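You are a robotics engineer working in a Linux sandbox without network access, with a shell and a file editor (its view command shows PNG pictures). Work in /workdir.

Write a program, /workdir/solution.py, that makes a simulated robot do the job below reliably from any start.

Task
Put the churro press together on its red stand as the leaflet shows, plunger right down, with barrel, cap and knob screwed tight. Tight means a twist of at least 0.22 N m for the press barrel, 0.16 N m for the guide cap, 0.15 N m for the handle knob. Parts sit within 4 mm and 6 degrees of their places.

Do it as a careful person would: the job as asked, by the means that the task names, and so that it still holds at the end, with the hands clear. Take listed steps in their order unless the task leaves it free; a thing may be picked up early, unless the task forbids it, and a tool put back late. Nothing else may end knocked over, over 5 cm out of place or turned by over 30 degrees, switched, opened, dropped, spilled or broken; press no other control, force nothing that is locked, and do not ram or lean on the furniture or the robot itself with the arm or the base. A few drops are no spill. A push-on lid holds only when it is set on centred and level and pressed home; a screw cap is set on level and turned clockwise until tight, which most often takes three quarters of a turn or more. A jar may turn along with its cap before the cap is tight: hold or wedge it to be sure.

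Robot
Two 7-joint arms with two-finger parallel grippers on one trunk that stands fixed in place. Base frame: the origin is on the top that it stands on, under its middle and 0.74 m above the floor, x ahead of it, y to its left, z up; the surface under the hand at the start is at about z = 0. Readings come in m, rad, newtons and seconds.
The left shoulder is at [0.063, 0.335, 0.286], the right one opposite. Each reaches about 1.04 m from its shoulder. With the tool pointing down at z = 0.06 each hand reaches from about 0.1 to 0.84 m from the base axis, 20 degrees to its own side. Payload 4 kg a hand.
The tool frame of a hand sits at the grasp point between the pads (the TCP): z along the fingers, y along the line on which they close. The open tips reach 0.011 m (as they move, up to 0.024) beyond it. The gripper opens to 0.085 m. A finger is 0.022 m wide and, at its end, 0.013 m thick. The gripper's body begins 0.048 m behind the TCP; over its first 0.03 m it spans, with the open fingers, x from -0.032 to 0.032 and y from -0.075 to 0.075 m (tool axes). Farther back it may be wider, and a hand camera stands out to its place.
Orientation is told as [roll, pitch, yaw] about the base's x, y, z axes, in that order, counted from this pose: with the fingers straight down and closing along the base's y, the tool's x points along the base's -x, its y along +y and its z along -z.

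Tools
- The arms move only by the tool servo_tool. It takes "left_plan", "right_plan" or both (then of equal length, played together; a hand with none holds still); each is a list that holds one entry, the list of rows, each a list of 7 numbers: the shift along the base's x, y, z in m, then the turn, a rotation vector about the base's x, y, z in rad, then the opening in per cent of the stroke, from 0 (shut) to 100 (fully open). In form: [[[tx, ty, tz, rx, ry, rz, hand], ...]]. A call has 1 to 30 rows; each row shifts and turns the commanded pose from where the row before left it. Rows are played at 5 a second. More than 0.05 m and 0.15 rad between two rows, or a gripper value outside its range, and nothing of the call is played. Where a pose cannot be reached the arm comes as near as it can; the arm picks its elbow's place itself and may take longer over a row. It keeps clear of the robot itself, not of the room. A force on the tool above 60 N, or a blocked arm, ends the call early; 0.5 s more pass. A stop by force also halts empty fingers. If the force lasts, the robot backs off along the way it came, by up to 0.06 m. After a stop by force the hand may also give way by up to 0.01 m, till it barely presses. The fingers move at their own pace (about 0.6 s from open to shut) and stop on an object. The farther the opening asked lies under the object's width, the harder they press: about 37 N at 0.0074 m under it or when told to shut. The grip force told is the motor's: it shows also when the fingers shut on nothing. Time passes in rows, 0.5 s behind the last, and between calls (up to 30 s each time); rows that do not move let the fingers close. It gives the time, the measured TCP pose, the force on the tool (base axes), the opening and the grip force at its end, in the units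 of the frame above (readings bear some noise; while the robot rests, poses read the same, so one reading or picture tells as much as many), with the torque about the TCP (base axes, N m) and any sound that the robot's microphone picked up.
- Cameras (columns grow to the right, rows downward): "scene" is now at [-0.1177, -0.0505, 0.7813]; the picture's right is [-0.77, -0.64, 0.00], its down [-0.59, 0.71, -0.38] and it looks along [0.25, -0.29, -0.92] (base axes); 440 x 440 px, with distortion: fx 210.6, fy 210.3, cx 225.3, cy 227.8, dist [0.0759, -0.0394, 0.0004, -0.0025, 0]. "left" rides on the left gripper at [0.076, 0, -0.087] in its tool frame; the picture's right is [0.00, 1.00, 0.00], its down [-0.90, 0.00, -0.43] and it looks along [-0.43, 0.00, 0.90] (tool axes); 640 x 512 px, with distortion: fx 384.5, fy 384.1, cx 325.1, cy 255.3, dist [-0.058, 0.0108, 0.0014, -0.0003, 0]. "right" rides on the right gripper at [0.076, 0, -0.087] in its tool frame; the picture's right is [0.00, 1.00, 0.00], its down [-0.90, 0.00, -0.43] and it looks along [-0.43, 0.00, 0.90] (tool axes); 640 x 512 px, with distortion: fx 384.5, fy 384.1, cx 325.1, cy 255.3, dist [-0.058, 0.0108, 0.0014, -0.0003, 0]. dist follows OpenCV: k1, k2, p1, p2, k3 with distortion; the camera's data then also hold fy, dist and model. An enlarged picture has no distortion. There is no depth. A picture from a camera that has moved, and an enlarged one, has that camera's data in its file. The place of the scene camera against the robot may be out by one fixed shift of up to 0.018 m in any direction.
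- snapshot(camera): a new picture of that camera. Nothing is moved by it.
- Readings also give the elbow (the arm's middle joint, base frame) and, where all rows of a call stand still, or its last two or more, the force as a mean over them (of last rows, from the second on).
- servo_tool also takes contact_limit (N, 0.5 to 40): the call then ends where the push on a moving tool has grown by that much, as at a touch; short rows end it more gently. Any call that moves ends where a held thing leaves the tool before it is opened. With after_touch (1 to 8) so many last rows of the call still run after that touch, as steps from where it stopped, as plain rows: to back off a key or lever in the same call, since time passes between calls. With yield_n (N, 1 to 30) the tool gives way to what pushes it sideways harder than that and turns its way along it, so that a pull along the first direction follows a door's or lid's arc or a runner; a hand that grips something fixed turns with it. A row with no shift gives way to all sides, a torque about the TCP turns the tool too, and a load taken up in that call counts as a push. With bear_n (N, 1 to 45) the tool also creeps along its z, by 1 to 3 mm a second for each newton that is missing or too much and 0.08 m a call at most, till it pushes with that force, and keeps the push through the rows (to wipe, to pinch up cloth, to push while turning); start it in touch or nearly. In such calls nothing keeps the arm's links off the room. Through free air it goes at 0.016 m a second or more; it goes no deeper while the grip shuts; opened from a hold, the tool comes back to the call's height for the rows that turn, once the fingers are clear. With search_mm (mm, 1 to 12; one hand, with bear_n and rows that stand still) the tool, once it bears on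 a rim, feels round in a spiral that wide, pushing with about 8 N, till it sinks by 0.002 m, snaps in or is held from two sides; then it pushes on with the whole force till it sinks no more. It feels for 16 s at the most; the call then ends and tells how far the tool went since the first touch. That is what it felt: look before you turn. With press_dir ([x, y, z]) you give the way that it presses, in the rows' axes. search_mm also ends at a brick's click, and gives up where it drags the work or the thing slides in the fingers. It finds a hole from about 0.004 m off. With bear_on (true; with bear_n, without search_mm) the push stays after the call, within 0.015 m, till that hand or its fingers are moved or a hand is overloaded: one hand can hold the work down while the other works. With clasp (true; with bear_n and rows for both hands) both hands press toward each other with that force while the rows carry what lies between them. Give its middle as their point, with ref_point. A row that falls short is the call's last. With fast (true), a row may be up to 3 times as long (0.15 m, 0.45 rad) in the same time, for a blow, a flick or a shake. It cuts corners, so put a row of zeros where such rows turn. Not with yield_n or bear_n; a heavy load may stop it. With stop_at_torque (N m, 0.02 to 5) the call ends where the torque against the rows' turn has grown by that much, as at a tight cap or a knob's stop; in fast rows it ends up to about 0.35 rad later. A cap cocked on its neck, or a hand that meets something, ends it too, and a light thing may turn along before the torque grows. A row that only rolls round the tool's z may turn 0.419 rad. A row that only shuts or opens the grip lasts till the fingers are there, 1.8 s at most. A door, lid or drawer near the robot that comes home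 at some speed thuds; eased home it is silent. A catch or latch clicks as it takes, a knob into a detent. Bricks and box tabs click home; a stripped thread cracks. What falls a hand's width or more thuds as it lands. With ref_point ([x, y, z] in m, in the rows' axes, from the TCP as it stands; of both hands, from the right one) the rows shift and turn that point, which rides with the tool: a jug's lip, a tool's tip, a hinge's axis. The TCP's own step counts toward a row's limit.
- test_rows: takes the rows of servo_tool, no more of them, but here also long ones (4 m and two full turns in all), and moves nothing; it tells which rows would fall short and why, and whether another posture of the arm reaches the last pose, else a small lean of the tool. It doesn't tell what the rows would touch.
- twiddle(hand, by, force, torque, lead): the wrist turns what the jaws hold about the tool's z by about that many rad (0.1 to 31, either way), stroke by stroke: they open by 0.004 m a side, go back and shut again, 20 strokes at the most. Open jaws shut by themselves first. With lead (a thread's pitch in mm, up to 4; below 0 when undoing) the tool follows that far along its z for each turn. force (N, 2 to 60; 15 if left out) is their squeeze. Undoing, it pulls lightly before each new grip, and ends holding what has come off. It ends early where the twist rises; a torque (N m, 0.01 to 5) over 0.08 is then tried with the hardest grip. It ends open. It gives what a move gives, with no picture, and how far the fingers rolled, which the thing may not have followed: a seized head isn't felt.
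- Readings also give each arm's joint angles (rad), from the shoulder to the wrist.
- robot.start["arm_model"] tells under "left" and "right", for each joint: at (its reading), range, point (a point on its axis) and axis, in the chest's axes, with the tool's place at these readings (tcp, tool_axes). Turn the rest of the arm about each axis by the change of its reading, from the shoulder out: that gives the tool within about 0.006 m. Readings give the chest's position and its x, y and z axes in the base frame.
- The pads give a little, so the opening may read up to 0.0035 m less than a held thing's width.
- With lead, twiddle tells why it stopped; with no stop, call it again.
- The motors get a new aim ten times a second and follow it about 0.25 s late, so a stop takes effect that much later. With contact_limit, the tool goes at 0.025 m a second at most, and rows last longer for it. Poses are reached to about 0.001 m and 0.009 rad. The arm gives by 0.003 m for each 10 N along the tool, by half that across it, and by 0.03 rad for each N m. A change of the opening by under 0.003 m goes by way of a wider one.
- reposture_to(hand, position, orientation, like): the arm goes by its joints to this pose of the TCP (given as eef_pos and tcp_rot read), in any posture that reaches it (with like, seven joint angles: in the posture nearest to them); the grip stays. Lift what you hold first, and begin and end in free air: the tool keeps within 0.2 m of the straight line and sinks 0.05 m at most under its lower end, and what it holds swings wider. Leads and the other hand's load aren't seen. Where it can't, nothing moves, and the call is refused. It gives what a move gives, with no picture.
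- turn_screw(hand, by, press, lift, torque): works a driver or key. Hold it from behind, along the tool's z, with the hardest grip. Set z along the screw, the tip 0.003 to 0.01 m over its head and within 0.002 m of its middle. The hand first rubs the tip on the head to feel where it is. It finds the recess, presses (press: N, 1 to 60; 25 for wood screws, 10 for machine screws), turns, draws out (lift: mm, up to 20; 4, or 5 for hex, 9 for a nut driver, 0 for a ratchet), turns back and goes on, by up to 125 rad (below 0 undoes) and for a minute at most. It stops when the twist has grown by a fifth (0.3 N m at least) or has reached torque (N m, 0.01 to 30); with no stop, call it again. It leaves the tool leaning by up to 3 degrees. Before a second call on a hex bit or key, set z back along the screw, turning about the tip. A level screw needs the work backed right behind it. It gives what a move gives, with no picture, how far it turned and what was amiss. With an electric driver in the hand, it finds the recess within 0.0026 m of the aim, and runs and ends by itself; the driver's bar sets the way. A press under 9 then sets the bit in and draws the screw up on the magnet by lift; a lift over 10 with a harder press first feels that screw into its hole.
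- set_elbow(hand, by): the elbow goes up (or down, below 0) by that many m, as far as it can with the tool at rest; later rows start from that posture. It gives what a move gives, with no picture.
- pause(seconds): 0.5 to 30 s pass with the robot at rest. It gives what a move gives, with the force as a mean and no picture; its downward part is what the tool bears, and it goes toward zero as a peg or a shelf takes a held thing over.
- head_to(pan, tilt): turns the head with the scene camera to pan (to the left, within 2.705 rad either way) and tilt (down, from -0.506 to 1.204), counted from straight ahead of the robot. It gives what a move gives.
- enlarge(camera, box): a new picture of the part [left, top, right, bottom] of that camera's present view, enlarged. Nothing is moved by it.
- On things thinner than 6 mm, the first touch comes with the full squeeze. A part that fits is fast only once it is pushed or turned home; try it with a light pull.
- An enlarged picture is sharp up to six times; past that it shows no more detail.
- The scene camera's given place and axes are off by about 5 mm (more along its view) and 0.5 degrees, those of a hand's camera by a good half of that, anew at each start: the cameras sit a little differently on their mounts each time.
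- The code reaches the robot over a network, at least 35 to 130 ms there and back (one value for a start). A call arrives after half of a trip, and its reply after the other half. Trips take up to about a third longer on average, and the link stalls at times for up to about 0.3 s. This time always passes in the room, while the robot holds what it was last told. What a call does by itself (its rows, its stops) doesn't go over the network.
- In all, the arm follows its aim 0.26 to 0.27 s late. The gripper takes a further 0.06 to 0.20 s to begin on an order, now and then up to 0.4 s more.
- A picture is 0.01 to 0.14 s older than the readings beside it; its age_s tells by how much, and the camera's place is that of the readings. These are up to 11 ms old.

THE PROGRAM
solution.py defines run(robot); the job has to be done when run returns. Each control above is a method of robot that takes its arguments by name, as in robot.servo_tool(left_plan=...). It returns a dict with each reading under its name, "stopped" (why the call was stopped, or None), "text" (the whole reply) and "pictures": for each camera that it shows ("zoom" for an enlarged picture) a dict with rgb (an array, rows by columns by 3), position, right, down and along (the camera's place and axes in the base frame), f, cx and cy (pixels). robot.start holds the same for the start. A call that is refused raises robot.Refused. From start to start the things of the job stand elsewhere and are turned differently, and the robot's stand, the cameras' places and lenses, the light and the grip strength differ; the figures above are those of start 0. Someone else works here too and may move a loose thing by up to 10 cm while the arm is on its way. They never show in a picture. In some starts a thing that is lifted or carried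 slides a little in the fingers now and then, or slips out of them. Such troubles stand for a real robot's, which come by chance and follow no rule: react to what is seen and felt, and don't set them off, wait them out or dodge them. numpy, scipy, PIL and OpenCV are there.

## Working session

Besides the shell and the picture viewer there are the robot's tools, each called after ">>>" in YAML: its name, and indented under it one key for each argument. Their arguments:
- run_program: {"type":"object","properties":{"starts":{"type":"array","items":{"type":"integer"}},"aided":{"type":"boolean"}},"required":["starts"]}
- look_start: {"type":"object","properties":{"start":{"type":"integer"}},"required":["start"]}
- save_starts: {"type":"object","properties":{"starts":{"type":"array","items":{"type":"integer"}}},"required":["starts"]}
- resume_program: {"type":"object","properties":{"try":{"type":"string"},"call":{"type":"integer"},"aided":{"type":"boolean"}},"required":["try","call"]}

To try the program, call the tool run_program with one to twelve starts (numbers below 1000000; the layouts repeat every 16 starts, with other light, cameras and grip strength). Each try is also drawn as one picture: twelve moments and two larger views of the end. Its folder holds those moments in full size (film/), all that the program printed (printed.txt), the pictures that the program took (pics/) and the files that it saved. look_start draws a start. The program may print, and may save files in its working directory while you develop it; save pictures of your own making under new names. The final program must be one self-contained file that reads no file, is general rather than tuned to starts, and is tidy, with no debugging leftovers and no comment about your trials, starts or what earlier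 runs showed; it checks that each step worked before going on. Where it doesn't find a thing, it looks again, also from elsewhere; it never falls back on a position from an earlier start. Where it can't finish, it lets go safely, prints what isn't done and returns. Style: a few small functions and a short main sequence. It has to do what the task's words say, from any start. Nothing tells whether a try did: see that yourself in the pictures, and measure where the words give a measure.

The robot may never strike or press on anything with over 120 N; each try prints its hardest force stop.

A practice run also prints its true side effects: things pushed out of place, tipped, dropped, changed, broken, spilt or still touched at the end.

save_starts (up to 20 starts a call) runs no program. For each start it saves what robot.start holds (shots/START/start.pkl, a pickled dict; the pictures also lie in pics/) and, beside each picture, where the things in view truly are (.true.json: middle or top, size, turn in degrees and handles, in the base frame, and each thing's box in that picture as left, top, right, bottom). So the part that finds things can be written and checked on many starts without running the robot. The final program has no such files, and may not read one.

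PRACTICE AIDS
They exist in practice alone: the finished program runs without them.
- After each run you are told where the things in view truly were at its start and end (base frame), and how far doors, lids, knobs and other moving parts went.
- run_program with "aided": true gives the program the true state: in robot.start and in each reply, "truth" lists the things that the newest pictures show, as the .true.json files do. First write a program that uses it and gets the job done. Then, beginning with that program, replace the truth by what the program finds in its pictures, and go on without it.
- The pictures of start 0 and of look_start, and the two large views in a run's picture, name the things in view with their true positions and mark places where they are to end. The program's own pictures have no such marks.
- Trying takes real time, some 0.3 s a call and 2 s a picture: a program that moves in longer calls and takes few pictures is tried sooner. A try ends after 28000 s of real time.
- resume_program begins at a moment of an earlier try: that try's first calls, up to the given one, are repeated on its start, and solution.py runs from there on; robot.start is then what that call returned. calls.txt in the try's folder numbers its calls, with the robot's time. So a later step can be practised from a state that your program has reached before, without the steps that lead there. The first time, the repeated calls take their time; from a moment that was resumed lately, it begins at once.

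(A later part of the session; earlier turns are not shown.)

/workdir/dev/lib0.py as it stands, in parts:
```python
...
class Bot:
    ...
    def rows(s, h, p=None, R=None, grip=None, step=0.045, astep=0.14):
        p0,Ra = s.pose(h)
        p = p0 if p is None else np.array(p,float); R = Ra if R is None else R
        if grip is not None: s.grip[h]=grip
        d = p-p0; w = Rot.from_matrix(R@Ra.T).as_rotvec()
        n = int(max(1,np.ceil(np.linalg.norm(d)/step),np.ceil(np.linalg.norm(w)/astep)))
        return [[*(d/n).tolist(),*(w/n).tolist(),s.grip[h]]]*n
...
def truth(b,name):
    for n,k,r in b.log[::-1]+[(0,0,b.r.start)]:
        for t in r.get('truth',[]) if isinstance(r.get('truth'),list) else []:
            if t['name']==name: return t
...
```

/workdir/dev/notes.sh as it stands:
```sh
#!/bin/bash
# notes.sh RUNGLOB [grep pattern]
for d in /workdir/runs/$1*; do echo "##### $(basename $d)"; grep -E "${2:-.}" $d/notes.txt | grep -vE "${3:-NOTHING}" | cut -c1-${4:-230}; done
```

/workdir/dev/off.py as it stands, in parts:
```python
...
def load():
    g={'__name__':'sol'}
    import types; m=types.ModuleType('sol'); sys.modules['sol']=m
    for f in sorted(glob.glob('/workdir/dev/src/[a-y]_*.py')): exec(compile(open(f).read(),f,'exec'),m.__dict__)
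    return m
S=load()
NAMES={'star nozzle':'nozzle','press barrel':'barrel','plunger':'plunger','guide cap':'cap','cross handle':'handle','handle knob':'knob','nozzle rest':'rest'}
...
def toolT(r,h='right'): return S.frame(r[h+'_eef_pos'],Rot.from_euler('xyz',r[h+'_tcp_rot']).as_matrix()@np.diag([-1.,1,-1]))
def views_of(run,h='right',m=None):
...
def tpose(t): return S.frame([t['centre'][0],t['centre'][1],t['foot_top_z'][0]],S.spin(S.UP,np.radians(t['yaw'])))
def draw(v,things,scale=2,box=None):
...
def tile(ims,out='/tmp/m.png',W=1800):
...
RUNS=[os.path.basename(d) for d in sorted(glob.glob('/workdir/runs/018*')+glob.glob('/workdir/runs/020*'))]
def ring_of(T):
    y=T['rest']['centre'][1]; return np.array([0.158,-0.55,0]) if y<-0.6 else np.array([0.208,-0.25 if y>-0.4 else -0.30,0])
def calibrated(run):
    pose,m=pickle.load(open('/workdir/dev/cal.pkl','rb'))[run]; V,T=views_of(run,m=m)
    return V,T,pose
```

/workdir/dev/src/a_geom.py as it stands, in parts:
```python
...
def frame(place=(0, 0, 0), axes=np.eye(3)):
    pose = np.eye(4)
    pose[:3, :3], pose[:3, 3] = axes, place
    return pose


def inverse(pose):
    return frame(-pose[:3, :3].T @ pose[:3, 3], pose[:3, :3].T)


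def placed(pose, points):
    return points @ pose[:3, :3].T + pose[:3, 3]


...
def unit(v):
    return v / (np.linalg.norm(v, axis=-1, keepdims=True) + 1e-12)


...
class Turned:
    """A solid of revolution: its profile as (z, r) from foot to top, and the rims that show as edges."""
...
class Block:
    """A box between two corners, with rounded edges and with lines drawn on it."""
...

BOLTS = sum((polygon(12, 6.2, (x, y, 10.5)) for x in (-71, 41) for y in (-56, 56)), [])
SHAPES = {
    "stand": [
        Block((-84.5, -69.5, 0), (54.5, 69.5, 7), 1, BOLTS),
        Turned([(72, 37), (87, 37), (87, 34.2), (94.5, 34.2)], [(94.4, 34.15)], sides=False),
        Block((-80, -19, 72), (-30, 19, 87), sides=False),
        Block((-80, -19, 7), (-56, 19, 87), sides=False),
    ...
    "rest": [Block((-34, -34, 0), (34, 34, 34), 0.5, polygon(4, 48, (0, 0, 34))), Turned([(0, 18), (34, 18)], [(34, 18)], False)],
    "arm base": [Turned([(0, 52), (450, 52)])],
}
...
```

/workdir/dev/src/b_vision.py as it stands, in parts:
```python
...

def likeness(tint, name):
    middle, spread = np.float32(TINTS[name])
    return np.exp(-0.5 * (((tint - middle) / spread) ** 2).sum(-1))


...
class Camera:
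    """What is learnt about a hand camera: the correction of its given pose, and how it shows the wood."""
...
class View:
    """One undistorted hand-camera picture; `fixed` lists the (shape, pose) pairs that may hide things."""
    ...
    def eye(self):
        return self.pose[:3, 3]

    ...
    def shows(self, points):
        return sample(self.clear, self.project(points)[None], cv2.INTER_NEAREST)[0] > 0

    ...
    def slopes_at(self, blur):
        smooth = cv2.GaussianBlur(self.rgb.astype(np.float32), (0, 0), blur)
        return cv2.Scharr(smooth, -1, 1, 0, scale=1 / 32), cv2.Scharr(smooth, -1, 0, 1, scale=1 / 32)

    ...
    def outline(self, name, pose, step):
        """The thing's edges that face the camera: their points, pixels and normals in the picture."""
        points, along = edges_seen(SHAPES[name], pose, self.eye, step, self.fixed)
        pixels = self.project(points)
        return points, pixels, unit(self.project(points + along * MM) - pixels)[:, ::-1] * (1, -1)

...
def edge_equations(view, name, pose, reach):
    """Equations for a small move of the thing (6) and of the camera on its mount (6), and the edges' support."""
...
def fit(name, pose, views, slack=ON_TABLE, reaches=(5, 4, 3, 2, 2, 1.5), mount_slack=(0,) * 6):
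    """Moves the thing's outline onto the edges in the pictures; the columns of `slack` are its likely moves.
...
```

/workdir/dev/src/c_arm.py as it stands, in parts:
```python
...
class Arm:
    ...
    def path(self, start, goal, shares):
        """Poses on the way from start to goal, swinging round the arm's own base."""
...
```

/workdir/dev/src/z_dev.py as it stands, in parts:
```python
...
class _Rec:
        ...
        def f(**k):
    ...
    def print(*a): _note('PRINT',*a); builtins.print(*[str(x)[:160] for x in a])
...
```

>>> run_program:
  starts: [48,52,54]
  aided: true

```text
start 48: the program ran to its end; ended at 877 s after 409 calls; force stops 0; side effects: none; picture: runs/021_start48/film.png
truly, at the start (base frame, m): star nozzle middle [0.187, -0.552, 0.025], turned -80.0 degrees; plunger middle [0.173, -0.093, 0.083], turned -79.0 degrees; cross handle middle [0.322, -0.342, 0.01], turned 139.0 degrees; press barrel middle [0.122, -0.45, 0.058], turned 87.0 degrees; guide cap middle [0.303, -0.164, 0.015], turned 110.0 degrees; handle knob middle [0.209, -0.016, 0.015], turned -11.0 degrees; hopper middle [0.293, -0.74, 0.048], turned 90.0 degrees; lime mould middle [0.288, 0.067, 0.053], turned 90.0 degrees; mamey mould middle [0.288, 0.119, 0.053], turned 90.0 degrees; pineapple mould middle [0.288, 0.171, 0.053], turned 90.0 degrees; pineapple mould middle [0.208, 0.067, 0.053], turned 90.0 degrees; nozzle rest middle [0.298, -0.44, 0.017], turned 90.0 degrees; hibiscus mould middle [0.208, 0.119, 0.053], turned 90.0 degrees; hibiscus mould middle [0.288, 0.223, 0.053], turned 90.0 degrees
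truly, at the end (base frame, m): cross handle middle [0.207, -0.3, 0.253], turned 89.0 degrees; press barrel middle [0.208, -0.3, 0.147], turned -33.0 degrees; guide cap middle [0.208, -0.3, 0.212], turned -91.0 degrees; handle knob middle [0.207, -0.3, 0.277], turned 13.0 degrees; lime mould middle [0.288, 0.067, 0.053], turned 90.0 degrees; mamey mould middle [0.288, 0.119, 0.053], turned 90.0 degrees; pineapple mould middle [0.208, 0.067, 0.053], turned 90.0 degrees; hibiscus mould middle [0.208, 0.119, 0.053], turned 90.0 degrees; pineapple mould middle [0.288, 0.171, 0.053], turned 90.0 degrees; mamey mould middle [0.208, 0.171, 0.053], turned 90.0 degrees; mould holder middle [0.248, 0.145, 0.016], turned 90.0 degrees; hibiscus mould middle [0.288, 0.223, 0.053], turned 90.0 degrees; lime mould middle [0.208, 0.223, 0.053], turned 90.0 degrees; nozzle rest middle [0.298, -0.44, 0.017], turned 90.0 degrees
handle: the handle is no longer where it was seen
handle: the handle is no longer where it was seen

start 52: the program ran to its end; ended at 607 s after 312 calls; force stops 0; side effects: none; picture: runs/021_start52/film.png
truly, at the start (base frame, m): star nozzle middle [0.139, -0.703, 0.025], turned -50.0 degrees; plunger middle [0.024, -0.439, 0.083], turned -18.0 degrees; cross handle middle [0.285, -0.548, 0.01], turned -91.0 degrees; press barrel middle [0.036, -0.735, 0.058], turned 175.0 degrees; guide cap middle [0.234, -0.375, 0.015], turned 93.0 degrees; handle knob middle [0.108, -0.408, 0.015], turned 144.0 degrees; nozzle rest middle [0.248, -0.69, 0.017], turned 90.0 degrees; hibiscus mould middle [0.238, -0.027, 0.053], turned 90.0 degrees; pineapple mould middle [0.238, -0.079, 0.053], turned 90.0 degrees; leaflet middle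 [-0.182, -0.487, 0.133], turned 100.0 degrees; mamey mould middle [0.238, -0.131, 0.053], turned 90.0 degrees; lime mould middle [0.238, -0.183, 0.053], turned 90.0 degrees; lime mould middle [0.158, -0.027, 0.053], turned 90.0 degrees; mamey mould middle [0.158, -0.079, 0.053], turned 90.0 degrees
truly, at the end (base frame, m): plunger middle [0.159, -0.55, 0.189], turned 50.0 degrees; cross handle middle [0.159, -0.55, 0.254], turned -35.0 degrees; press barrel middle [0.158, -0.55, 0.147], turned 7.0 degrees; guide cap middle [0.158, -0.55, 0.212], turned -137.0 degrees; handle knob middle [0.108, -0.408, 0.015], turned 144.0 degrees
handle: the handle is no longer where it was seen
knob: the right hand does not reach [ 0.114 -0.409  0.48 ]
knob: the right hand does not reach [ 0.114 -0.41   0.48 ]
knob: the right hand does not reach [ 0.114 -0.41   0.46 ]
knob: the right hand does not reach [ 0.114 -0.41   0.48 ]
not done: the right hand does not reach [ 0.114 -0.41   0.48 ]

start 54: the program ran to its end; ended at 3 s after 3 calls; force stops 0; side effects: none; picture: runs/021_start54/film.png
truly, at the start (base frame, m): star nozzle middle [0.281, -0.48, 0.026], turned -32.0 degrees; plunger middle [0.078, -0.151, 0.083], turned 73.0 degrees; cross handle middle [0.354, -0.405, 0.01], turned -85.0 degrees; press barrel middle [0.176, -0.425, 0.058], turned -162.0 degrees; guide cap middle [0.321, -0.199, 0.015], turned 157.0 degrees; handle knob middle [0.223, -0.16, 0.015], turned 178.0 degrees; nozzle rest middle [0.279, -0.427, 0.017], turned 107.0 degrees; hopper middle [0.293, -0.74, 0.048], turned 90.0 degrees; lime mould middle [0.288, 0.067, 0.053], turned 90.0 degrees; mamey mould middle [0.288, 0.119, 0.053], turned 90.0 degrees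; pineapple mould middle [0.288, 0.171, 0.053], turned 90.0 degrees; pineapple mould middle [0.208, 0.067, 0.053], turned 90.0 degrees; hibiscus mould middle [0.208, 0.119, 0.053], turned 90.0 degrees
truly, at the end (base frame, m): star nozzle middle [0.281, -0.48, 0.026], turned -32.0 degrees; plunger middle [0.078, -0.151, 0.083], turned 73.0 degrees; cross handle middle [0.354, -0.405, 0.01], turned -85.0 degrees; press barrel middle [0.176, -0.425, 0.058], turned -162.0 degrees; guide cap middle [0.321, -0.199, 0.015], turned 157.0 degrees; handle knob middle [0.223, -0.16, 0.015], turned 178.0 degrees; nozzle rest middle [0.279, -0.427, 0.017], turned 107.0 degrees; hopper middle [0.293, -0.74, 0.048], turned 90.0 degrees; lime mould middle [0.288, 0.067, 0.053], turned 90.0 degrees; mamey mould middle [0.288, 0.119, 0.053], turned 90.0 degrees
not done: the left hand does not reach [ 0.54  -0.058  0.4  ]
```

```bash
cd /workdir; dev/notes.sh 021_start48 . 'twiddle.*None|xxxx' 200; dev/notes.sh 021_start54
```

```text
##### 021_start48
  22    0.0 find stand 0.46 [ 212.2 -297.1    0. ] ax [0. 0.] yaw 0
  32    0.0 find nozzle 0.52 [ 186.8 -552.     0. ] ax [0. 0.] yaw -0
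  32    0.0 find barrel 0.56 [ 122.2 -449.7    0. ] ax [0. 0.] yaw -0
  32    0.0 find plunger 0.6 [172.3 -93.9   0. ] ax [0. 0.] yaw 0
  32    0.0 find cap 0.56 [ 302.1 -163.9    0. ] ax [0. 0.] yaw -0
  32    0.0 find handle 0.55 [ 322.1 -341.1    0. ] ax [0. 0.] yaw 139
  32    0.0 find knob 0.57 [208.1 -17.2   0. ] ax [0. 0.] yaw 0
  32    0.0 find rest 0.58 [ 297.4 -440.1    0. ] ax [0. 0.] yaw 0
  32    0.0 stand [ 207.7 -300.2    0. ] ax [0. 0.] yaw -0 mount [ 2.5 -0.7 -1.5] found ['nozzle', 'barrel', 'plunger', 'cap', 'handle', 'knob', 'rest'] cpu 21
  37    0.0 find nozzle 0.27 [ 187.1 -551.7    0. ] ax [0. 0.] yaw -0
  37    0.0 == grasp nozzle [ 187.1 -551.7    0. ] ax [0. 0.] yaw -0 lean 16 turn 30 room 59 11
  41    0.0 close nozzle 0.62 [0.62] moved [ 1.  -0.8] [ 188.1 -552.4    0. ] ax [0. 0.] yaw 0 {'centre': [0.187, -0.552, 0.025], 'yaw': -80.0, 'tilt': 0, 'foot_top_z': [0.0, 0.049]}
  43   85.9    . servo_tool {'contact_limit': 4}  [ 189.  -553.1   60.7] F [-0.1, 0.3, -0.2] w 0.0632  []
  51    0.0 hold nozzle moved [-0.2  0.2  1.8] [-0.2 -0.3  0.1] sup [[0.65], [0.65]] w 0.0448 [ 187.5 -551.7   -1.6] ax [0.4 0. ] yaw 0 {'centre': [0.188, -0.551, 0.025], 'yaw': -80.0, 'tilt': 0, 'foo
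  57    0.0 hold nozzle moved [-0.6  0.1  0. ] [ 0.   0.1 -0. ] sup [[0.62], [0.62]] w 0.0448 [ 207.4 -300.7  121.3] ax [ 0.1 -0.1] yaw 42 {'centre': [0.208, -0.3, 0.147], 'yaw': -38.0, 'tilt': 0, 'fo
  63  112.4    . servo_tool {'contact_limit': 4}  [ 210.7 -299.2  120. ] F [0.1, 0.0, 0.7] w 0.0448  ['stopped in row 30 (right hand): TOUCH']
  63  112.4 lower nozzle True [ 207.8 -300.3   57.6] ax [-0.4  0.2] yaw 42 off [ 0.1 -0. ]
  67    0.0 placed nozzle [ 207.8 -300.2   55.6] ax [ 0.3 -0.1] yaw 42 [0.74] {'centre': [0.208, -0.3, 0.082], 'yaw': -37.0, 'tilt': 0, 'foot_top_z': [0.057, 0.106]}
  72    0.0 == grasp barrel [ 122.2 -451.2    0. ] ax [0. 0.] yaw -0 lean 22 turn 0 room 66 81
  76    0.0 close barrel 0.38 [0.38] moved [0.1 0.3] [ 122.3 -450.8    0. ] ax [0. 0.] yaw -0 {'centre': [0.122, -0.45, 0.058], 'yaw': 87.0, 'tilt': 0, 'foot_top_z': [0.0, 0.115]}
  78  133.0    . servo_tool {'contact_limit': 4}  [ 123.9 -452.2  102.7] F [0.4, 0.2, 0.1] w 0.0723  []
  86    0.0 hold barrel moved [-0.6  0.   4.3] [-0.3  0.6  0.1] sup [[0.38], [0.38]] w 0.054 [ 121.4 -449.9   -3.8] ax [-0.   0.7] yaw -0 {'centre': [0.122, -0.451, 0.058], 'yaw': 87.0, 'tilt': 0, 'fo
  92    0.0 hold barrel moved [ 0.5 -0.  -1.1] [ 0.  -0.3 -0. ] sup [[0.5], [0.51]] w 0.054 [ 207.6 -300.4  131.9] ax [ 0.6 -0. ] yaw 74 {'centre': [0.209, -0.3, 0.193], 'yaw': 161.0, 'tilt': 1, 'foot
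  98  156.0    . servo_tool {'contact_limit': 4}  [ 210.2 -299.8  197.2] F [-2.5, 2.3, -2.5] w 0.0531  []
  98  156.0 lower barrel True [ 207.4 -300.    92.2] ax [-0.2 -0.3] yaw 75 off [-0.3  0.3]
 102    0.0 placed barrel [ 207.6 -300.3   93.1] ax [-0.1  0. ] yaw 75 [0.48] {'centre': [0.208, -0.3, 0.153], 'yaw': 161.0, 'tilt': 0, 'foot_top_z': [0.095, 0.21]}
 137  264.3    . twiddle {} 0.192 [ 208.2 -299.7  189.5] F [0.2, 0.5, 0.1] w 0.0676 the twist at the wrist rose to the torque asked for []
 139  266.9 screwed barrel 15.797999999999998
 141    0.0 placed barrel [ 207.6 -300.7   88.2] ax [0.1 0.1] yaw -0 [0.61] {'centre': [0.208, -0.3, 0.147], 'yaw': -32.0, 'tilt': 0, 'foot_top_z': [0.09, 0.205]}
 146    0.0 == grasp plunger [172.1 -93.7   0. ] ax [0. 0.] yaw 0 lean 0 turn 0 room 103 68
 150    0.0 close plunger 0.6 [0.6] moved [ 0.4 -0.2] [172.5 -93.9   0. ] ax [0. 0.] yaw 0 {'centre': [0.173, -0.093, 0.083], 'yaw': -79.0, 'tilt': 0, 'foot_top_z': [0.0, 0.165]}
 152  283.1    . servo_tool {'contact_limit': 4}  [173.  -93.5 133.8] F [0.2, 0.8, 0.8] w 0.0298  []
 160    0.0 hold plunger moved [-0.4 -0.1  4. ] [ 0. -0.  0.] sup [[0.61], [0.61]] w 0.0115 [172.4 -94.4  -3.9] ax [0.1 0. ] yaw 0 {'centre': [0.173, -0.093, 0.083], 'yaw': -79.0, 'tilt': 0, 'foot_top
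 166    0.0 hold plunger moved [-0.2  0.   0.8] [-0.1 -0.   0. ] sup [[0.6], [0.6]] w 0.0115 [ 207.9 -299.4  229.3] ax [ 0.  -0.1] yaw -53 {'centre': [0.209, -0.299, 0.317], 'yaw': -132.0, 'tilt': 0, 
 172  309.4    . servo_tool {'contact_limit': 4}  [ 207.8 -299.6  304.2] F [-0.3, -0.5, -2.1] w 0.0115  []
 173  315.9    . servo_tool {'contact_limit': 4}  [ 208.  -299.3  258.6] F [0.0, -0.2, -0.9] w 0.0115  []
 174  318.9    . servo_tool {'contact_limit': 4}  [ 207.7 -299.6  241. ] F [0.0, 0.0, -1.3] w 0.0115  []
 174  318.9 lower plunger True [ 207.  -300.2  102.3] ax [-0.2  0.2] yaw -53 off [-0.7  0. ]
 178    0.0 placed plunger [ 207.8 -300.4  105.9] ax [1.  0.1] yaw -53 [0.57] {'centre': [0.209, -0.3, 0.189], 'yaw': -133.0, 'tilt': 0, 'foot_top_z': [0.106, 0.271]}
 183    0.0 == grasp cap [ 302.  -163.3    0. ] ax [0. 0.] yaw -0 lean 0 turn 0 room 53 53
 187    0.0 close cap 0.44 [0.45] moved [ 0.8 -0.2] [ 302.7 -163.5    0. ] ax [0. 0.] yaw 0 {'centre': [0.303, -0.164, 0.015], 'yaw': 110.0, 'tilt': 0, 'foot_top_z': [0.0, 0.029]}
 189  340.5    . servo_tool {'contact_limit': 4}  [ 303.  -163.7   36.5] F [-0.2, 0.8, 0.0] w 0.0565  []
 194    0.0 hold cap moved [-0.2  0.3  2.4] [-0.  -0.7  0. ] sup [[0.47], [0.54]] w 0.0372 [ 302.5 -164.2   -2.4] ax [0.6 0.4] yaw 0 {'centre': [0.303, -0.164, 0.015], 'yaw': 110.0, 'tilt': 0, 'foot_t
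 200    0.0 hold cap moved [-0.4 -0.2  0.7] [ 0.1 -0.3  0. ] sup [[0.54], [0.54]] w 0.0372 [ 207.4 -299.9  295.3] ax [ 0.2 -0.1] yaw -23 {'centre': [0.208, -0.3, 0.313], 'yaw': 87.0, 'tilt': 1, 'foot_
 206  364.4    . servo_tool {'contact_limit': 4}  [ 208.2 -299.9  270.9] F [-0.3, 0.0, -1.0] w 0.0372  []
 207  369.3    . servo_tool {'contact_limit': 4}  [ 208.  -299.9  238.3] F [-1.5, 0.3, 1.2] w 0.0372  []
 207  369.3 lower cap True [ 207.5 -300.3  198.4] ax [0.1 0.2] yaw -23 off [-0.2 -0.1]
 211    0.0 placed cap [ 207.1 -300.3  198.2] ax [ 0.5 -0.2] yaw -23 [0.57] {'centre': [0.208, -0.3, 0.217], 'yaw': 87.0, 'tilt': 0, 'foot_top_z': [0.202, 0.231]}
 241  473.6    . twiddle {} 0.035 [ 207.9 -300.7  234. ] F [0.6, 0.6, 0.0] w 0.056 the twist at the wrist rose to the torque asked for []
 243  475.9 screwed cap 15.640999999999998
 245    0.0 placed cap [ 207.7 -301.1  193.2] ax [0.3 0.2] yaw -0 [0.54] {'centre': [0.208, -0.3, 0.212], 'yaw': -91.0, 'tilt': 0, 'foot_top_z': [0.197, 0.226]}
 250    0.0 == grasp handle [ 320.3 -343.4    0. ] ax [0. 0.] yaw 135 lean 0 turn -42 room 18 41
 254    0.0 close handle 0.26 [0.26] moved [ 0.3 -0. ] [ 320.6 -343.4    0. ] ax [0. 0.] yaw 135 {'centre': [0.322, -0.342, 0.01], 'yaw': 139.0, 'tilt': 0, 'foot_top_z': [0.0, 0.019]}
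 254    0.0 PRINT handle: the handle is no longer where it was seen
 259    0.0 == grasp handle [ 320.9 -342.9    0. ] ax [0. 0.] yaw 135 lean 0 turn -42 room 18 41
 263    0.0 close handle 0.25 [0.26] moved [ 0.5 -0.5] [ 321.4 -343.4    0. ] ax [0. 0.] yaw 135 {'centre': [0.322, -0.342, 0.01], 'yaw': 139.0, 'tilt': 0, 'foot_top_z': [0.0, 0.019]}
 263    0.0 PRINT handle: the handle is no longer where it was seen
 268    0.0 == grasp handle [ 321.3 -342.5    0. ] ax [0. 0.] yaw 135 lean 0 turn -42 room 18 41
 272    0.0 close handle 0.29 [0.29] moved [-0.   0.2] [ 321.3 -342.3    0. ] ax [0. 0.] yaw 136 {'centre': [0.322, -0.342, 0.01], 'yaw': 139.0, 'tilt': 0, 'foot_top_z': [0.0, 0.019]}
 274  521.7    . servo_tool {'contact_limit': 4}  [ 322.  -342.    27.6] F [-0.3, 0.8, -0.1] w 0.0401  []
 282    0.0 hold handle moved [-0.1  0.2  2.4] [ 0.  -0.7  0.7] sup [[0.58], [0.5]] w 0.0219 [ 320.7 -342.7   -2.4] ax [ 0.4 -0.5] yaw 135 {'centre': [0.321, -0.343, 0.01], 'yaw': 135.0, 'tilt': 0, 'f
 288    0.0 hold handle moved [-0.3  0.3 -0.5] [-0.1  0.2 -0.1] sup [[0.6], [0.6]] w 0.0219 [ 207.6 -301.6  296.6] ax [-0.3 -0.1] yaw -123 {'centre': [0.207, -0.301, 0.308], 'yaw': -123.0, 'tilt': 1, 
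 290  544.9    . servo_tool {'contact_limit': 4}  [ 208.  -300.3  287. ] F [-0.2, -0.3, 0.6] w 0.0219  ['stopped in row 15 (right hand): TOUCH']
 290  544.9 lower handle False [ 208.5 -300.1  257.4] ax [ 0.1 -0.3] yaw -123 off [0.8 0.1]
 291  551.4    . servo_tool {'bear_n': 4}  [ 207.5 -299.1  271.7] F [0.2, 0.3, 3.9] w 0.0219  []
 293  553.0    . servo_tool {'contact_limit': 4}  [ 207.5 -299.1  271.8] F [-0.1, 0.6, 0.0] w 0.0219  []
 293  553.0 lower handle True [ 207.6 -299.7  242.2] ax [-0.2  0.1] yaw 145 off [-0.1  0.5]
 296  555.3    . servo_tool {'contact_limit': 4}  [ 207.1 -299.2  271.9] F [-0.7, -0.7, 0.7] w 0.0219  []
 296  555.3 lower handle True [ 207.2 -299.8  242.3] ax [-0.3  0.2] yaw 145 off [-0.5  0.4]
 300    0.0 placed handle [ 207.6 -300.   242.4] ax [ 0.4 -0.5] yaw 145 [0.69] {'centre': [0.208, -0.3, 0.254], 'yaw': 145.0, 'tilt': 0, 'foot_top_z': [0.244, 0.263]}
 305    0.0 == grasp knob [208.1 -16.7   0. ] ax [0. 0.] yaw 0 lean 0 turn 60 room 48 3
 309    0.0 close knob 0.38 [0.44] moved [-0.   0.1] [208.  -16.6   0. ] ax [0. 0.] yaw 0 {'centre': [0.209, -0.016, 0.015], 'yaw': -11.0, 'tilt': 0, 'foot_top_z': [0.0, 0.029]}
 311  578.1    . servo_tool {'contact_limit': 4}  [208.4 -16.2  33. ] F [0.0, 0.9, 0.8] w 0.0475  []
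 319    0.0 hold knob moved [-1.5 -0.3  3.3] [ 0.1  1.  -0. ] sup [[0.43], [0.48]] w 0.0288 [208.8 -17.5  -3.3] ax [ 0.7 -0.7] yaw 0 {'centre': [0.209, -0.016, 0.015], 'yaw': -11.0, 'tilt': 0, 'foot_t
 326    0.0 hold knob moved [0.5 0.5 0. ] [-0.1 -0.5 -0. ] sup [[0.5], [0.5]] w 0.0288 [ 207.5 -300.6  296. ] ax [0.6 0.2] yaw -113 {'centre': [0.209, -0.3, 0.314], 'yaw': -124.0, 'tilt': 1, 'foot_top
 331  603.2    . servo_tool {'contact_limit': 4}  [ 209.2 -299.4  302.6] F [-0.6, -0.7, -2.0] w 0.0288  []
 331  603.2 lower knob True [ 207.9 -300.   265.6] ax [-0.2  0.3] yaw -114 off [0.2 0.2]
 334  606.7    . servo_tool {'contact_limit': 4}  [ 209.  -299.4  303.9] F [0.4, -0.2, -1.5] w 0.0288  []
 334  606.7 lower knob True [ 207.8 -300.   266.9] ax [-0.3  0.3] yaw -114 off [0.1 0.2]
 334  606.7 caught -1.8
 338    0.0 placed knob [ 207.4 -300.5  265.8] ax [-0.2 -0.5] yaw -114 [0.57] {'centre': [0.208, -0.3, 0.283], 'yaw': -124.0, 'tilt': 0, 'foot_top_z': [0.269, 0.298]}
 343  622.1    . servo_tool {'contact_limit': 5}  [ 242.  -237.5  258.3] F [-0.2, -0.1, 0.1] w 0.0001  []
 422  869.2    . twiddle {} 0.035 [ 207.4 -299.7  295.7] F [0.0, 0.5, -0.1] w 0.0439 the twist at the wrist rose to the torque asked for []
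 424  871.5 screwed knob 41.65099999999999
 427    0.0 placed knob [ 207.4 -300.2  260.9] ax [-0.3  0.7] yaw 0 [0.63] {'centre': [0.207, -0.3, 0.277], 'yaw': 13.0, 'tilt': 0, 'foot_top_z': [0.263, 0.292]}
 430    0.0 placed handle [ 207.1 -300.5  242.2] ax [ 0.3 -0.5] yaw 89 [0.73] {'centre': [0.207, -0.3, 0.253], 'yaw': 89.0, 'tilt': 0, 'foot_top_z': [0.244, 0.263]}
 432  877.0 end cpu 44
##### 021_start54
   1    1.6    . servo_tool {}  [540.1 -57.7 374.3] F [1.2, -0.3, -0.4] w 0.0853  ['left hand out of reach, approached as far as the arm can: row 3 (row 3: joint 6 at its end (1 is at the shoulder); short by 0.011 m and 0.0 rad)']
   2    2.4    . servo_tool {}  [538.7 -56.7 377.4] F [0.2, -0.5, 0.3] w 0.0853  ['left hand out of reach, approached as far as the arm can: row 1 (row 1: joint 6 at its end (1 is at the shoulder); short by 0.023 m and 0.0 rad)']
   3    3.2    . servo_tool {}  [538.7 -56.6 380.4] F [-0.7, 0.5, -0.8] w 0.0853  ['left hand out of reach, approached as far as the arm can: row 1 (row 1: joint 6 at its end (1 is at the shoulder); short by 0.021 m and 0.017 rad)
   3    3.2 PRINT not done: the left hand does not reach [ 0.54  -0.058  0.4  ]
   3    3.2 end cpu 1
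```

View /workdir/runs/021_start48/film.png

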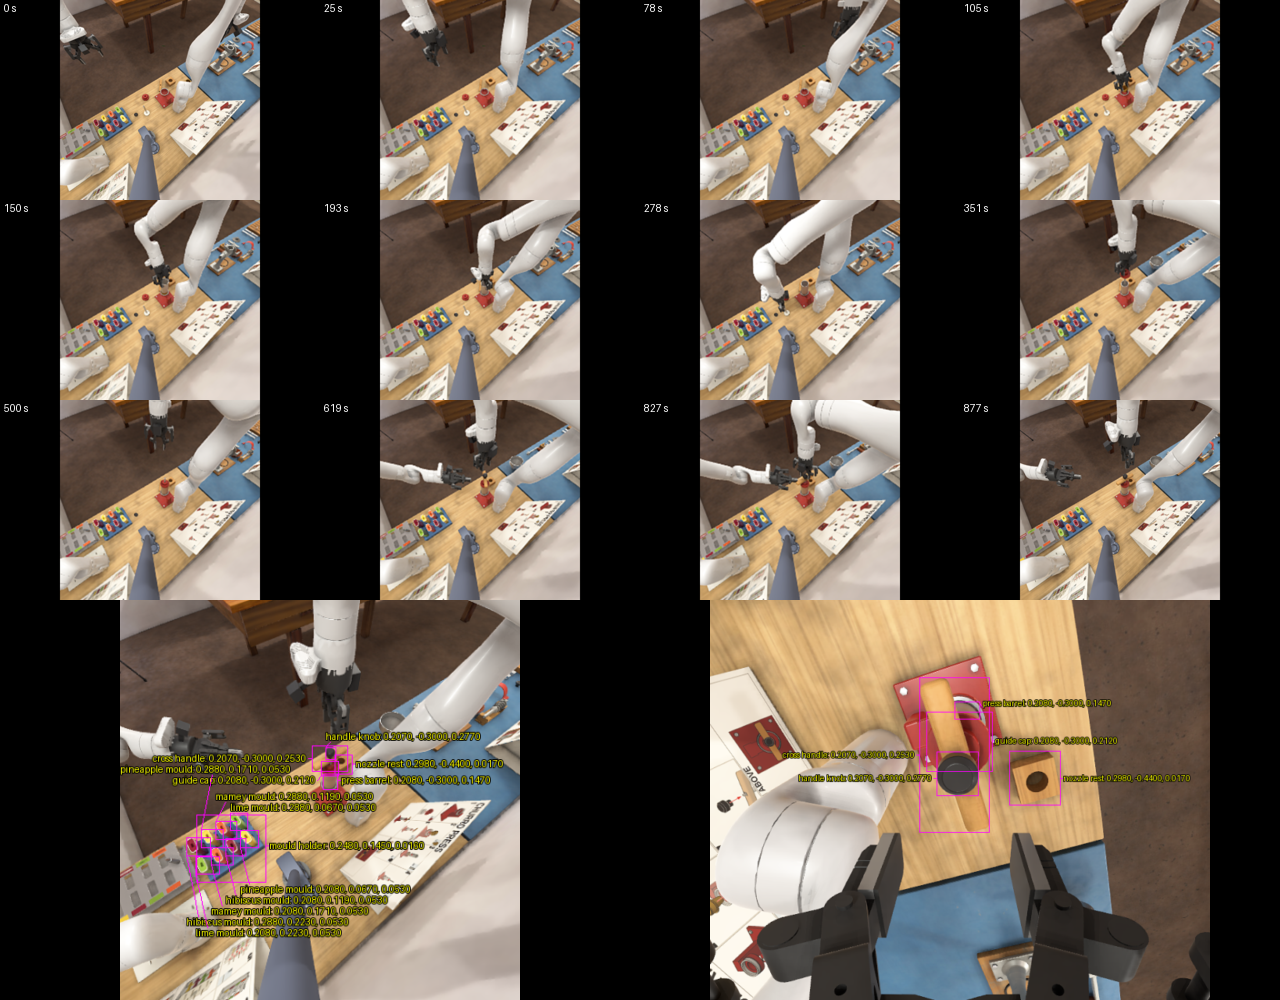

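```bash
cd /workdir; cat >> dev/off.py <<'E'
def events(run):
    """yields (kind, name, view, info) for the close pictures of a dev run"""
    L=pickle.load(open(glob.glob(f'/workdir/runs/{run}*/log.pkl')[0],'rb')); cam=S.Camera(); out=[]; last=None; raw=[]
    for n,k,r in L:
        if n=='mount': cam.mount=r['mount']; stand=r['stand']
    for i,(n,k,r) in enumerate(L):
        if 'right_eef_pos' in r: last=r
        if n=='snapshot':
            v=S.View(r['pictures']['right'],toolT(last),last['right_width'],cam); v.truth={NAMES.get(t['name'],t['name']):t for t in r.get('truth',[])}; v.i=i; v.width=last['right_width']
            out.append(['look',None,v,None])
        if n in('hold','placed'):
            out[-1][0]=n; out[-1][1]=r['name']; out[-1][3]=r
            out[-1][2].fixed=[(S.SHAPES[a],p) for a,p in r['press'].items() if a!=r['name']]
    return out,stand
E
cat > /tmp/t10.py <<'E'
import sys; sys.path.insert(0,'/workdir/dev')
from off import *
E,st=events('021_start48'); ims=[]
for k,n,v,r in E:
    if k=='hold' and v.tool[2,3]<0.15: ims.append(draw(v,[(n,v.tool@r['after'])],1.6,450))
for k,n,v,r in E:
    if k=='look' and v.i in(249,253): ims.append(draw(v,[('handle',tpose(v.truth['handle']))],3.5 if v.i==249 else 1.3,450))
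for k,n,v,r in E:
    if k=='placed' and n in('nozzle','plunger','handle','knob') and len(ims)<12: ims.append(draw(v,[(n,r['press'][n])],2,450))
tile(ims)
E
python3 /tmp/t10.py
```

```text
(no output)
```

View /tmp/m.png

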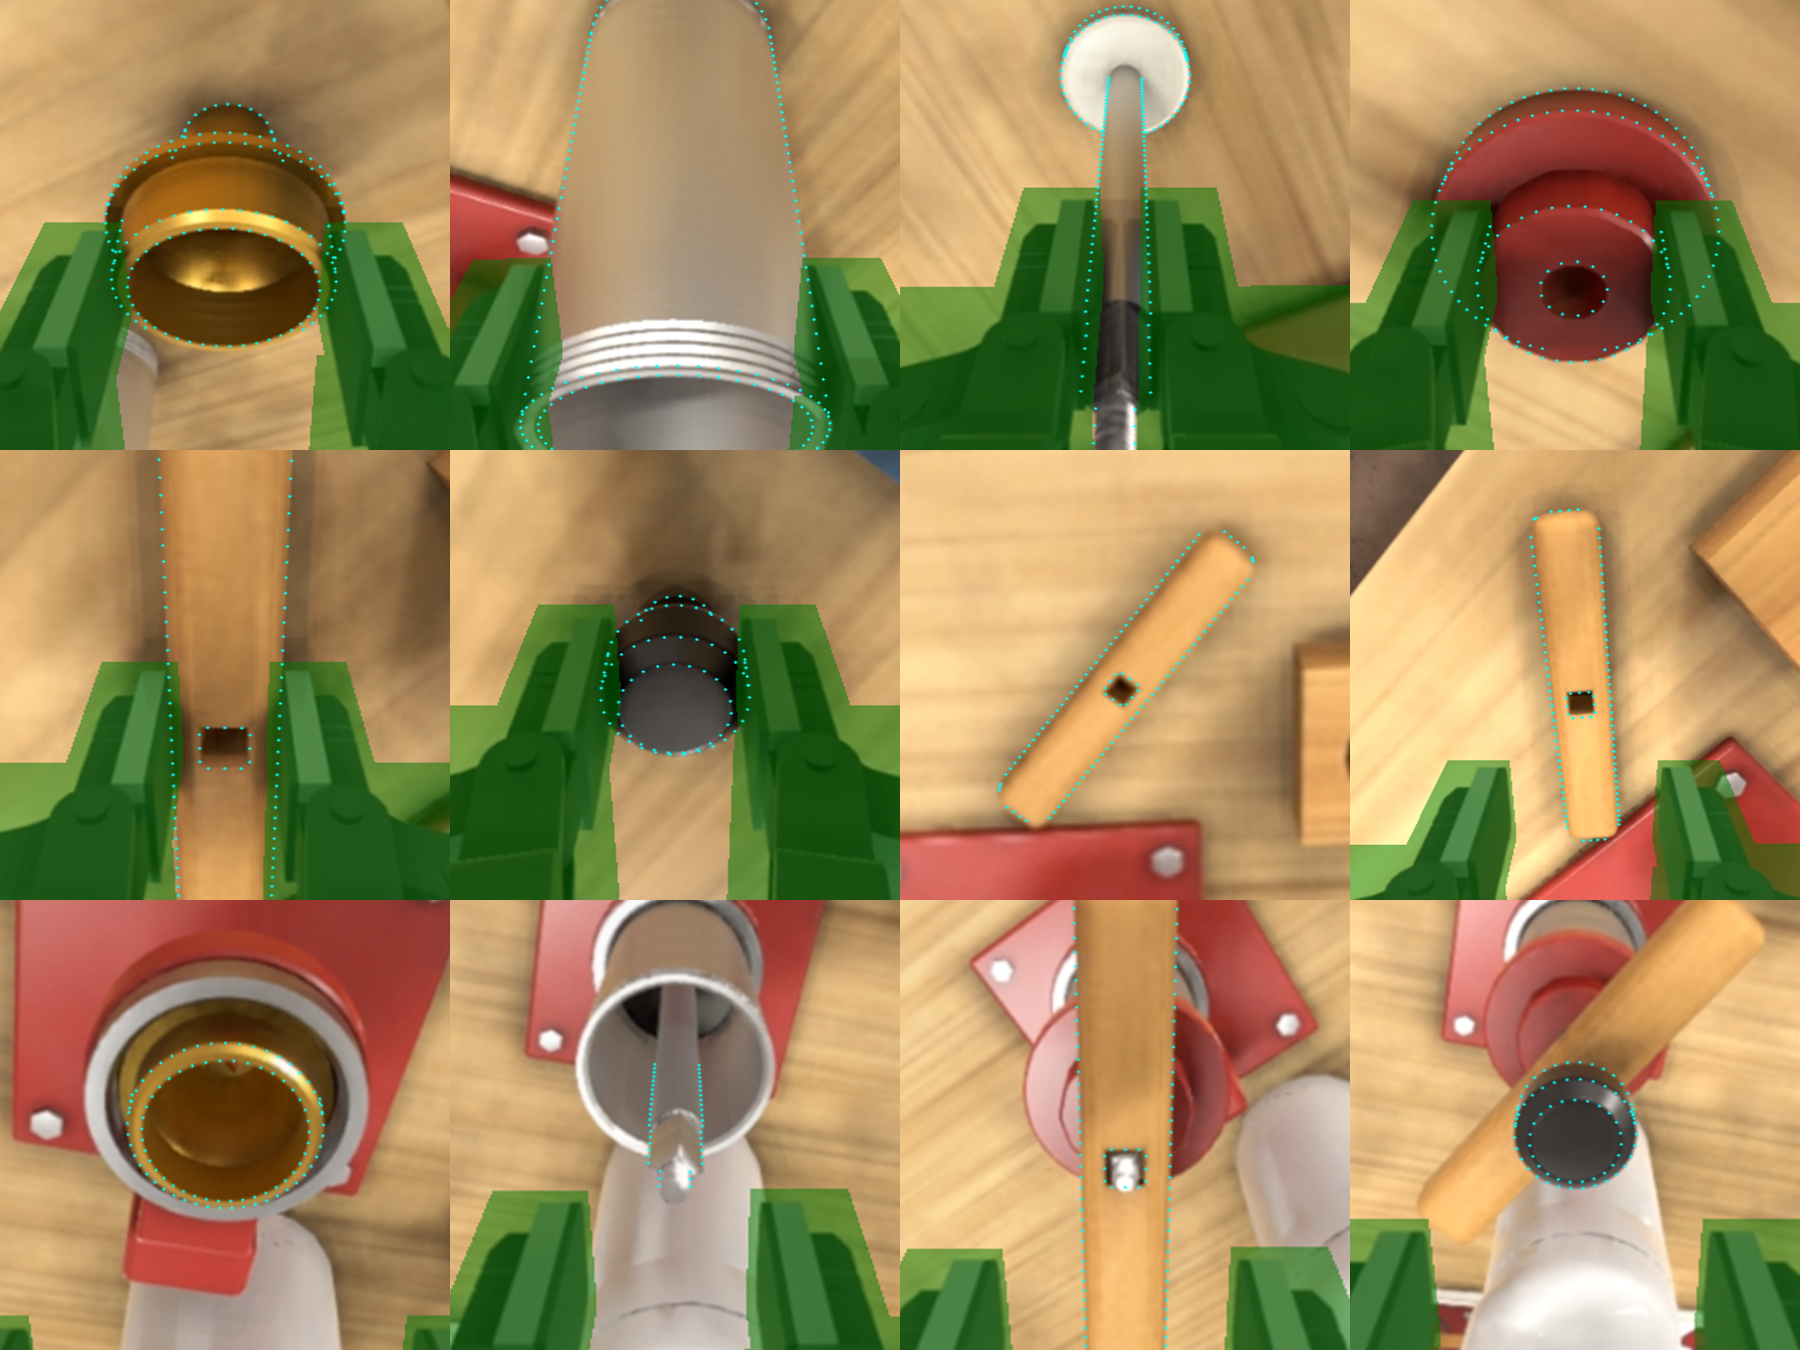

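```bash
cd /workdir; python3 - <<'E'
p='/workdir/dev/src/a_geom.py'; s=open(p).read()
s=s.replace("(x, y, 10.5)","(x, y, 12.1)").replace("Block((-84.5, -69.5, 0), (54.5, 69.5, 7), 1, BOLTS)","Block((-85, -70, 0), (55, 70, 8), 1, BOLTS)").replace("(94.5, 34.2)], [(94.4, 34.15)]","(96, 34.2)], [(96, 34.15)]").replace("(450, 52)","(700, 52)")
open(p,'w').write(s)
p='/workdir/dev/src/b_vision.py'; s=open(p).read()
s=s.replace("smooth = cv2.GaussianBlur(self.rgb.astype(np.float32), (0, 0), blur)","smooth = cv2.GaussianBlur(cv2.transform(self.rgb.astype(np.float32), CONTRAST), (0, 0), blur)")
s=s.replace('''

def likeness(''','''WOOD = unit(np.array([0.71, 0.57, 0.39]))
CONTRAST = 2.4 * np.eye(3) - 1.6 * np.outer(WOOD, WOOD)  # stresses changes of colour over shadows on the wood


def likeness(''',1)
open(p,'w').write(s)
E
cat > /tmp/cal.py <<'E'
import sys; sys.path.insert(0,'/workdir/dev')
from off import *
out={}
for run in RUNS+[os.path.basename(d) for d in sorted(glob.glob('/workdir/runs/021*'))[:2]]:
    V,T=views_of(run); V=V[:9]; pose=S.frame(ring_of(T))
    pose,sup=S.fit('stand',pose,V,S.ON_TABLE,(24,12,5,4,3,2,2,1.5),[3e-3]*3+[6e-3]*3)
    out[run]=(pose,V[0].camera.mount.copy()); print(run,(pose[:2,3]*1e3).round(2),(V[0].camera.mount[:3,3]*1e3).round(1),sup.round(2))
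pickle.dump(out,open('/workdir/dev/cal.pkl','wb'))
E
python3 /tmp/cal.py | tail -12
cat > /tmp/dims.py <<'E'
import sys; sys.path.insert(0,'/workdir/dev')
from off import *
np.set_printoptions(precision=2,suppress=True,linewidth=170)
cal=pickle.load(open('/workdir/dev/cal.pkl','rb'))
inst={}
def strip(v): v.tint=v.field=v.rgb=None; v.slopes=tuple(s for s in v.slopes); return v
names=sys.argv[1:]
for run in ['020_start35','020_start36','020_start40','020_start45','020_start47']:
    V,T,st=calibrated(run)
    for n in names: inst.setdefault(n,[]).append([tpose(T[n]),[strip(v) for v in V if v.shows(tpose(T[n])[None,:3,3])[0]]])
for run in [r for r in cal if r>'021']:
    E,st=events(run); E[0][2].camera.mount=cal[run][1]
    for k,n,v,r in E[9:]:
        for nm in names:
            t=v.truth.get(nm)
            if t and t['tilt']==0 and (t['foot_top_z'][0]==0 and np.linalg.norm(v.eye-t['centre'])<0.35 or k=='placed' and n==nm):
                inst[nm].append([tpose(t),[strip(v)]])
for n in names:
    sol=S.SHAPES[n][0]
    for it in range(4):
        A=[];B=[];W=[]; rims=sol.rims.copy() if hasattr(sol,'rims') else None
        for I in inst[n]:
            I[0],sup=S.fit(n,I[0],I[1],S.ON_TABLE,(5,3,2) if it==0 else (2,))
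            a=[];b=[];w=[];c=[]
            for v in I[1]:
                step=max(1e-3,np.linalg.norm(v.eye-I[0][:3,3])*0.008); P,px,nr=v.outline(n,I[0],step)
                if len(P)<10 or v.shows(P).sum()<10: continue
                P=P[v.shows(P)]; rows,off,wt,_=S.edge_equations(v,n,I[0],4 if it<2 else 2.5); L=S.placed(S.inverse(I[0]),P); push=rows[:,:3]@I[0][:3,:3]
                if rims is not None:
                    r=np.hypot(L[:,0],L[:,1]); rad=(push[:,:2]*L[:,:2]).sum(1)/r; on=np.array([(abs(L[:,2]-z)<1e-5)&(abs(r-rr)<1e-5) for z,rr in rims]).T
                    side=np.array([~on.any(1)&(L[:,2]>z0)&(L[:,2]<z1) for z0,z1 in zip(sol.z,sol.z[1:])]).T
                    c.append(np.c_[on*push[:,2:],on*rad[:,None],side*rad[:,None]]*1e-3)
                else:
                    hole=(abs(L[:,0])<.007)&(abs(L[:,1])<.007); end=abs(L[:,0])>sol.half[0]-sol.rounding+1e-5; sd=~hole&~end
                    isx=abs(L[:,0])>abs(L[:,1])
                    c.append(np.c_[end*push[:,0]*np.sign(L[:,0]),sd*push[:,1]*np.sign(L[:,1]),~hole*push[:,2],hole*push[:,2],hole*np.where(isx,push[:,0]*np.sign(L[:,0]),push[:,1]*np.sign(L[:,1]))]*1e-3)
                a.append(rows[:,[0,1,5]]*[1e-3,1e-3,.1]);b.append(off);w.append(wt)
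            if not a: continue
            a,b,w,c=map(np.concatenate,(a,b,w,c)); s=np.sqrt(w)[:,None]; a=a*s;c=c*s;b=b*s[:,0]
            H=np.linalg.inv(a.T@a+np.eye(3)*1); A.append(c.T@c-c.T@a@H@a.T@c); B.append(c.T@b-c.T@a@H@a.T@b); W.append(sup.max())
        N=sum(A)+np.eye(len(B[0]))*3; d=np.linalg.solve(N,sum(B)); sg=np.sqrt(np.diag(np.linalg.inv(N)))
        if rims is None: print(n,'half x, half y, z, hole z, hole half',d,sg,np.mean(W)); break
        k=len(rims); sol.rims=rims+np.c_[d[:k],d[k:2*k]]*1e-3; sol.holds=lambda p,skin,f=S.Turned.holds,s=sol:f(s,p,1.2e-3)
    if rims is not None: print(n,len(inst[n]),'rims',(sol.rims*1e3).round(2).tolist(),'sides',d[2*k:],'\n    sig',sg,'sup',np.mean(W))
E
python3 /tmp/dims.py nozzle barrel plunger cap handle knob
```

```text
020_start37 [ 158.01 -550.53] [-0.2  0.6 -7.2] [0.65 0.7  0.71 0.56 0.42 0.57 0.73 0.71 0.72]
020_start38 [ 207.64 -300.63] [-2.7 -1.9 -9.1] [0.38 0.47 0.54 0.7  0.69 0.63 0.7  0.71 0.7 ]
020_start39 [ 207.96 -249.53] [ 3.8  1.1 -5.8] [0.31 0.63 0.51 0.7  0.58 0.69 0.59 0.62 0.72]
020_start40 [ 208.63 -300.68] [ 0.1 -1.3 -5.8] [0.58 0.67 0.72 0.7  0.73 0.66 0.71 0.74 0.72]
020_start41 [ 158.48 -549.91] [ 2.1 -0.6  0.9] [0.57 0.61 0.67 0.62 0.41 0.6  0.71 0.65 0.7 ]
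020_start42 [ 207.28 -300.35] [-1.8  4.6 -3.5] [0.4  0.69 0.7  0.71 0.73 0.69 0.67 0.74 0.73]
020_start43 [ 158.38 -550.17] [ 0.8 -4.9 -7.3] [0.64 0.65 0.69 0.56 0.39 0.63 0.71 0.7  0.71]
020_start45 [ 157.47 -549.34] [ 1.6  3.8 -1.6] [0.57 0.71 0.72 0.57 0.48 0.6  0.7  0.72 0.71]
020_start46 [ 208.33 -300.75] [0.8 2.2 0.1] [0.57 0.7  0.69 0.7  0.71 0.64 0.7  0.74 0.71]
020_start47 [ 208.28 -300.34] [-3.5 -1.8 -2.4] [0.48 0.57 0.73 0.72 0.74 0.69 0.72 0.75 0.73]
021_start48 [ 207.65 -300.26] [ 2.6  1.1 -4.3] [0.46 0.58 0.69 0.71 0.71 0.69 0.7  0.75 0.74]
021_start52 [ 158.18 -549.13] [-2.4 -0.7 -3.8] [0.64 0.7  0.73 0.6  0.47 0.5  0.73 0.73 0.73]
nozzle 11 rims [[0.54, 11.32], [30.68, 26.41], [33.75, 26.54], [48.13, 22.79], [49.91, 19.31]] sides [-0.15  0.    0.06  0.    0.08  0.  ] 
    sig [0.32 0.12 0.11 0.07 0.06 0.17 0.05 0.04 0.03 0.02 0.17 0.58 0.1  0.58 0.07 0.58] sup 0.603332002053389
barrel 21 rims [[-0.01, 26.96], [115.54, 27.19], [114.58, 24.02]] sides [0.05] 
    sig [0.15 0.05 0.04 0.05 0.02 0.02 0.02] sup 0.5327316156985783
plunger 19 rims [[1.62, 22.95], [11.33, 23.43]] sides [-0.18  0.   -0.03  0.    0.04  0.    0.  ] 
    sig [0.18 0.09 0.07 0.03 0.06 0.58 0.02 0.58 0.09 0.58 0.08] sup 0.5365585954460242
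cap 20 rims [[0.61, 31.41], [12.44, 31.54], [28.84, 19.01], [29.8, 6.37]] sides [-0.08  0.    0.03] 
    sig [0.12 0.07 0.07 0.08 0.04 0.02 0.03 0.04 0.05 0.58 0.05] sup 0.6632526127940784
handle half x, half y, z, hole z, hole half [ 0.04 -0.02  0.47 -0.04 -0.25] [0.05 0.01 0.09 0.11 0.03] 0.5957553512999088
knob 19 rims [[0.43, 8.87], [14.44, 14.7], [25.45, 14.8], [29.51, 10.71]] sides [-0.04  0.   -0.08  0.05] 
    sig [0.27 0.17 0.1  0.12 0.14 0.06 0.03 0.04 0.26 0.58 0.05 0.32] sup 0.556204946957156
```

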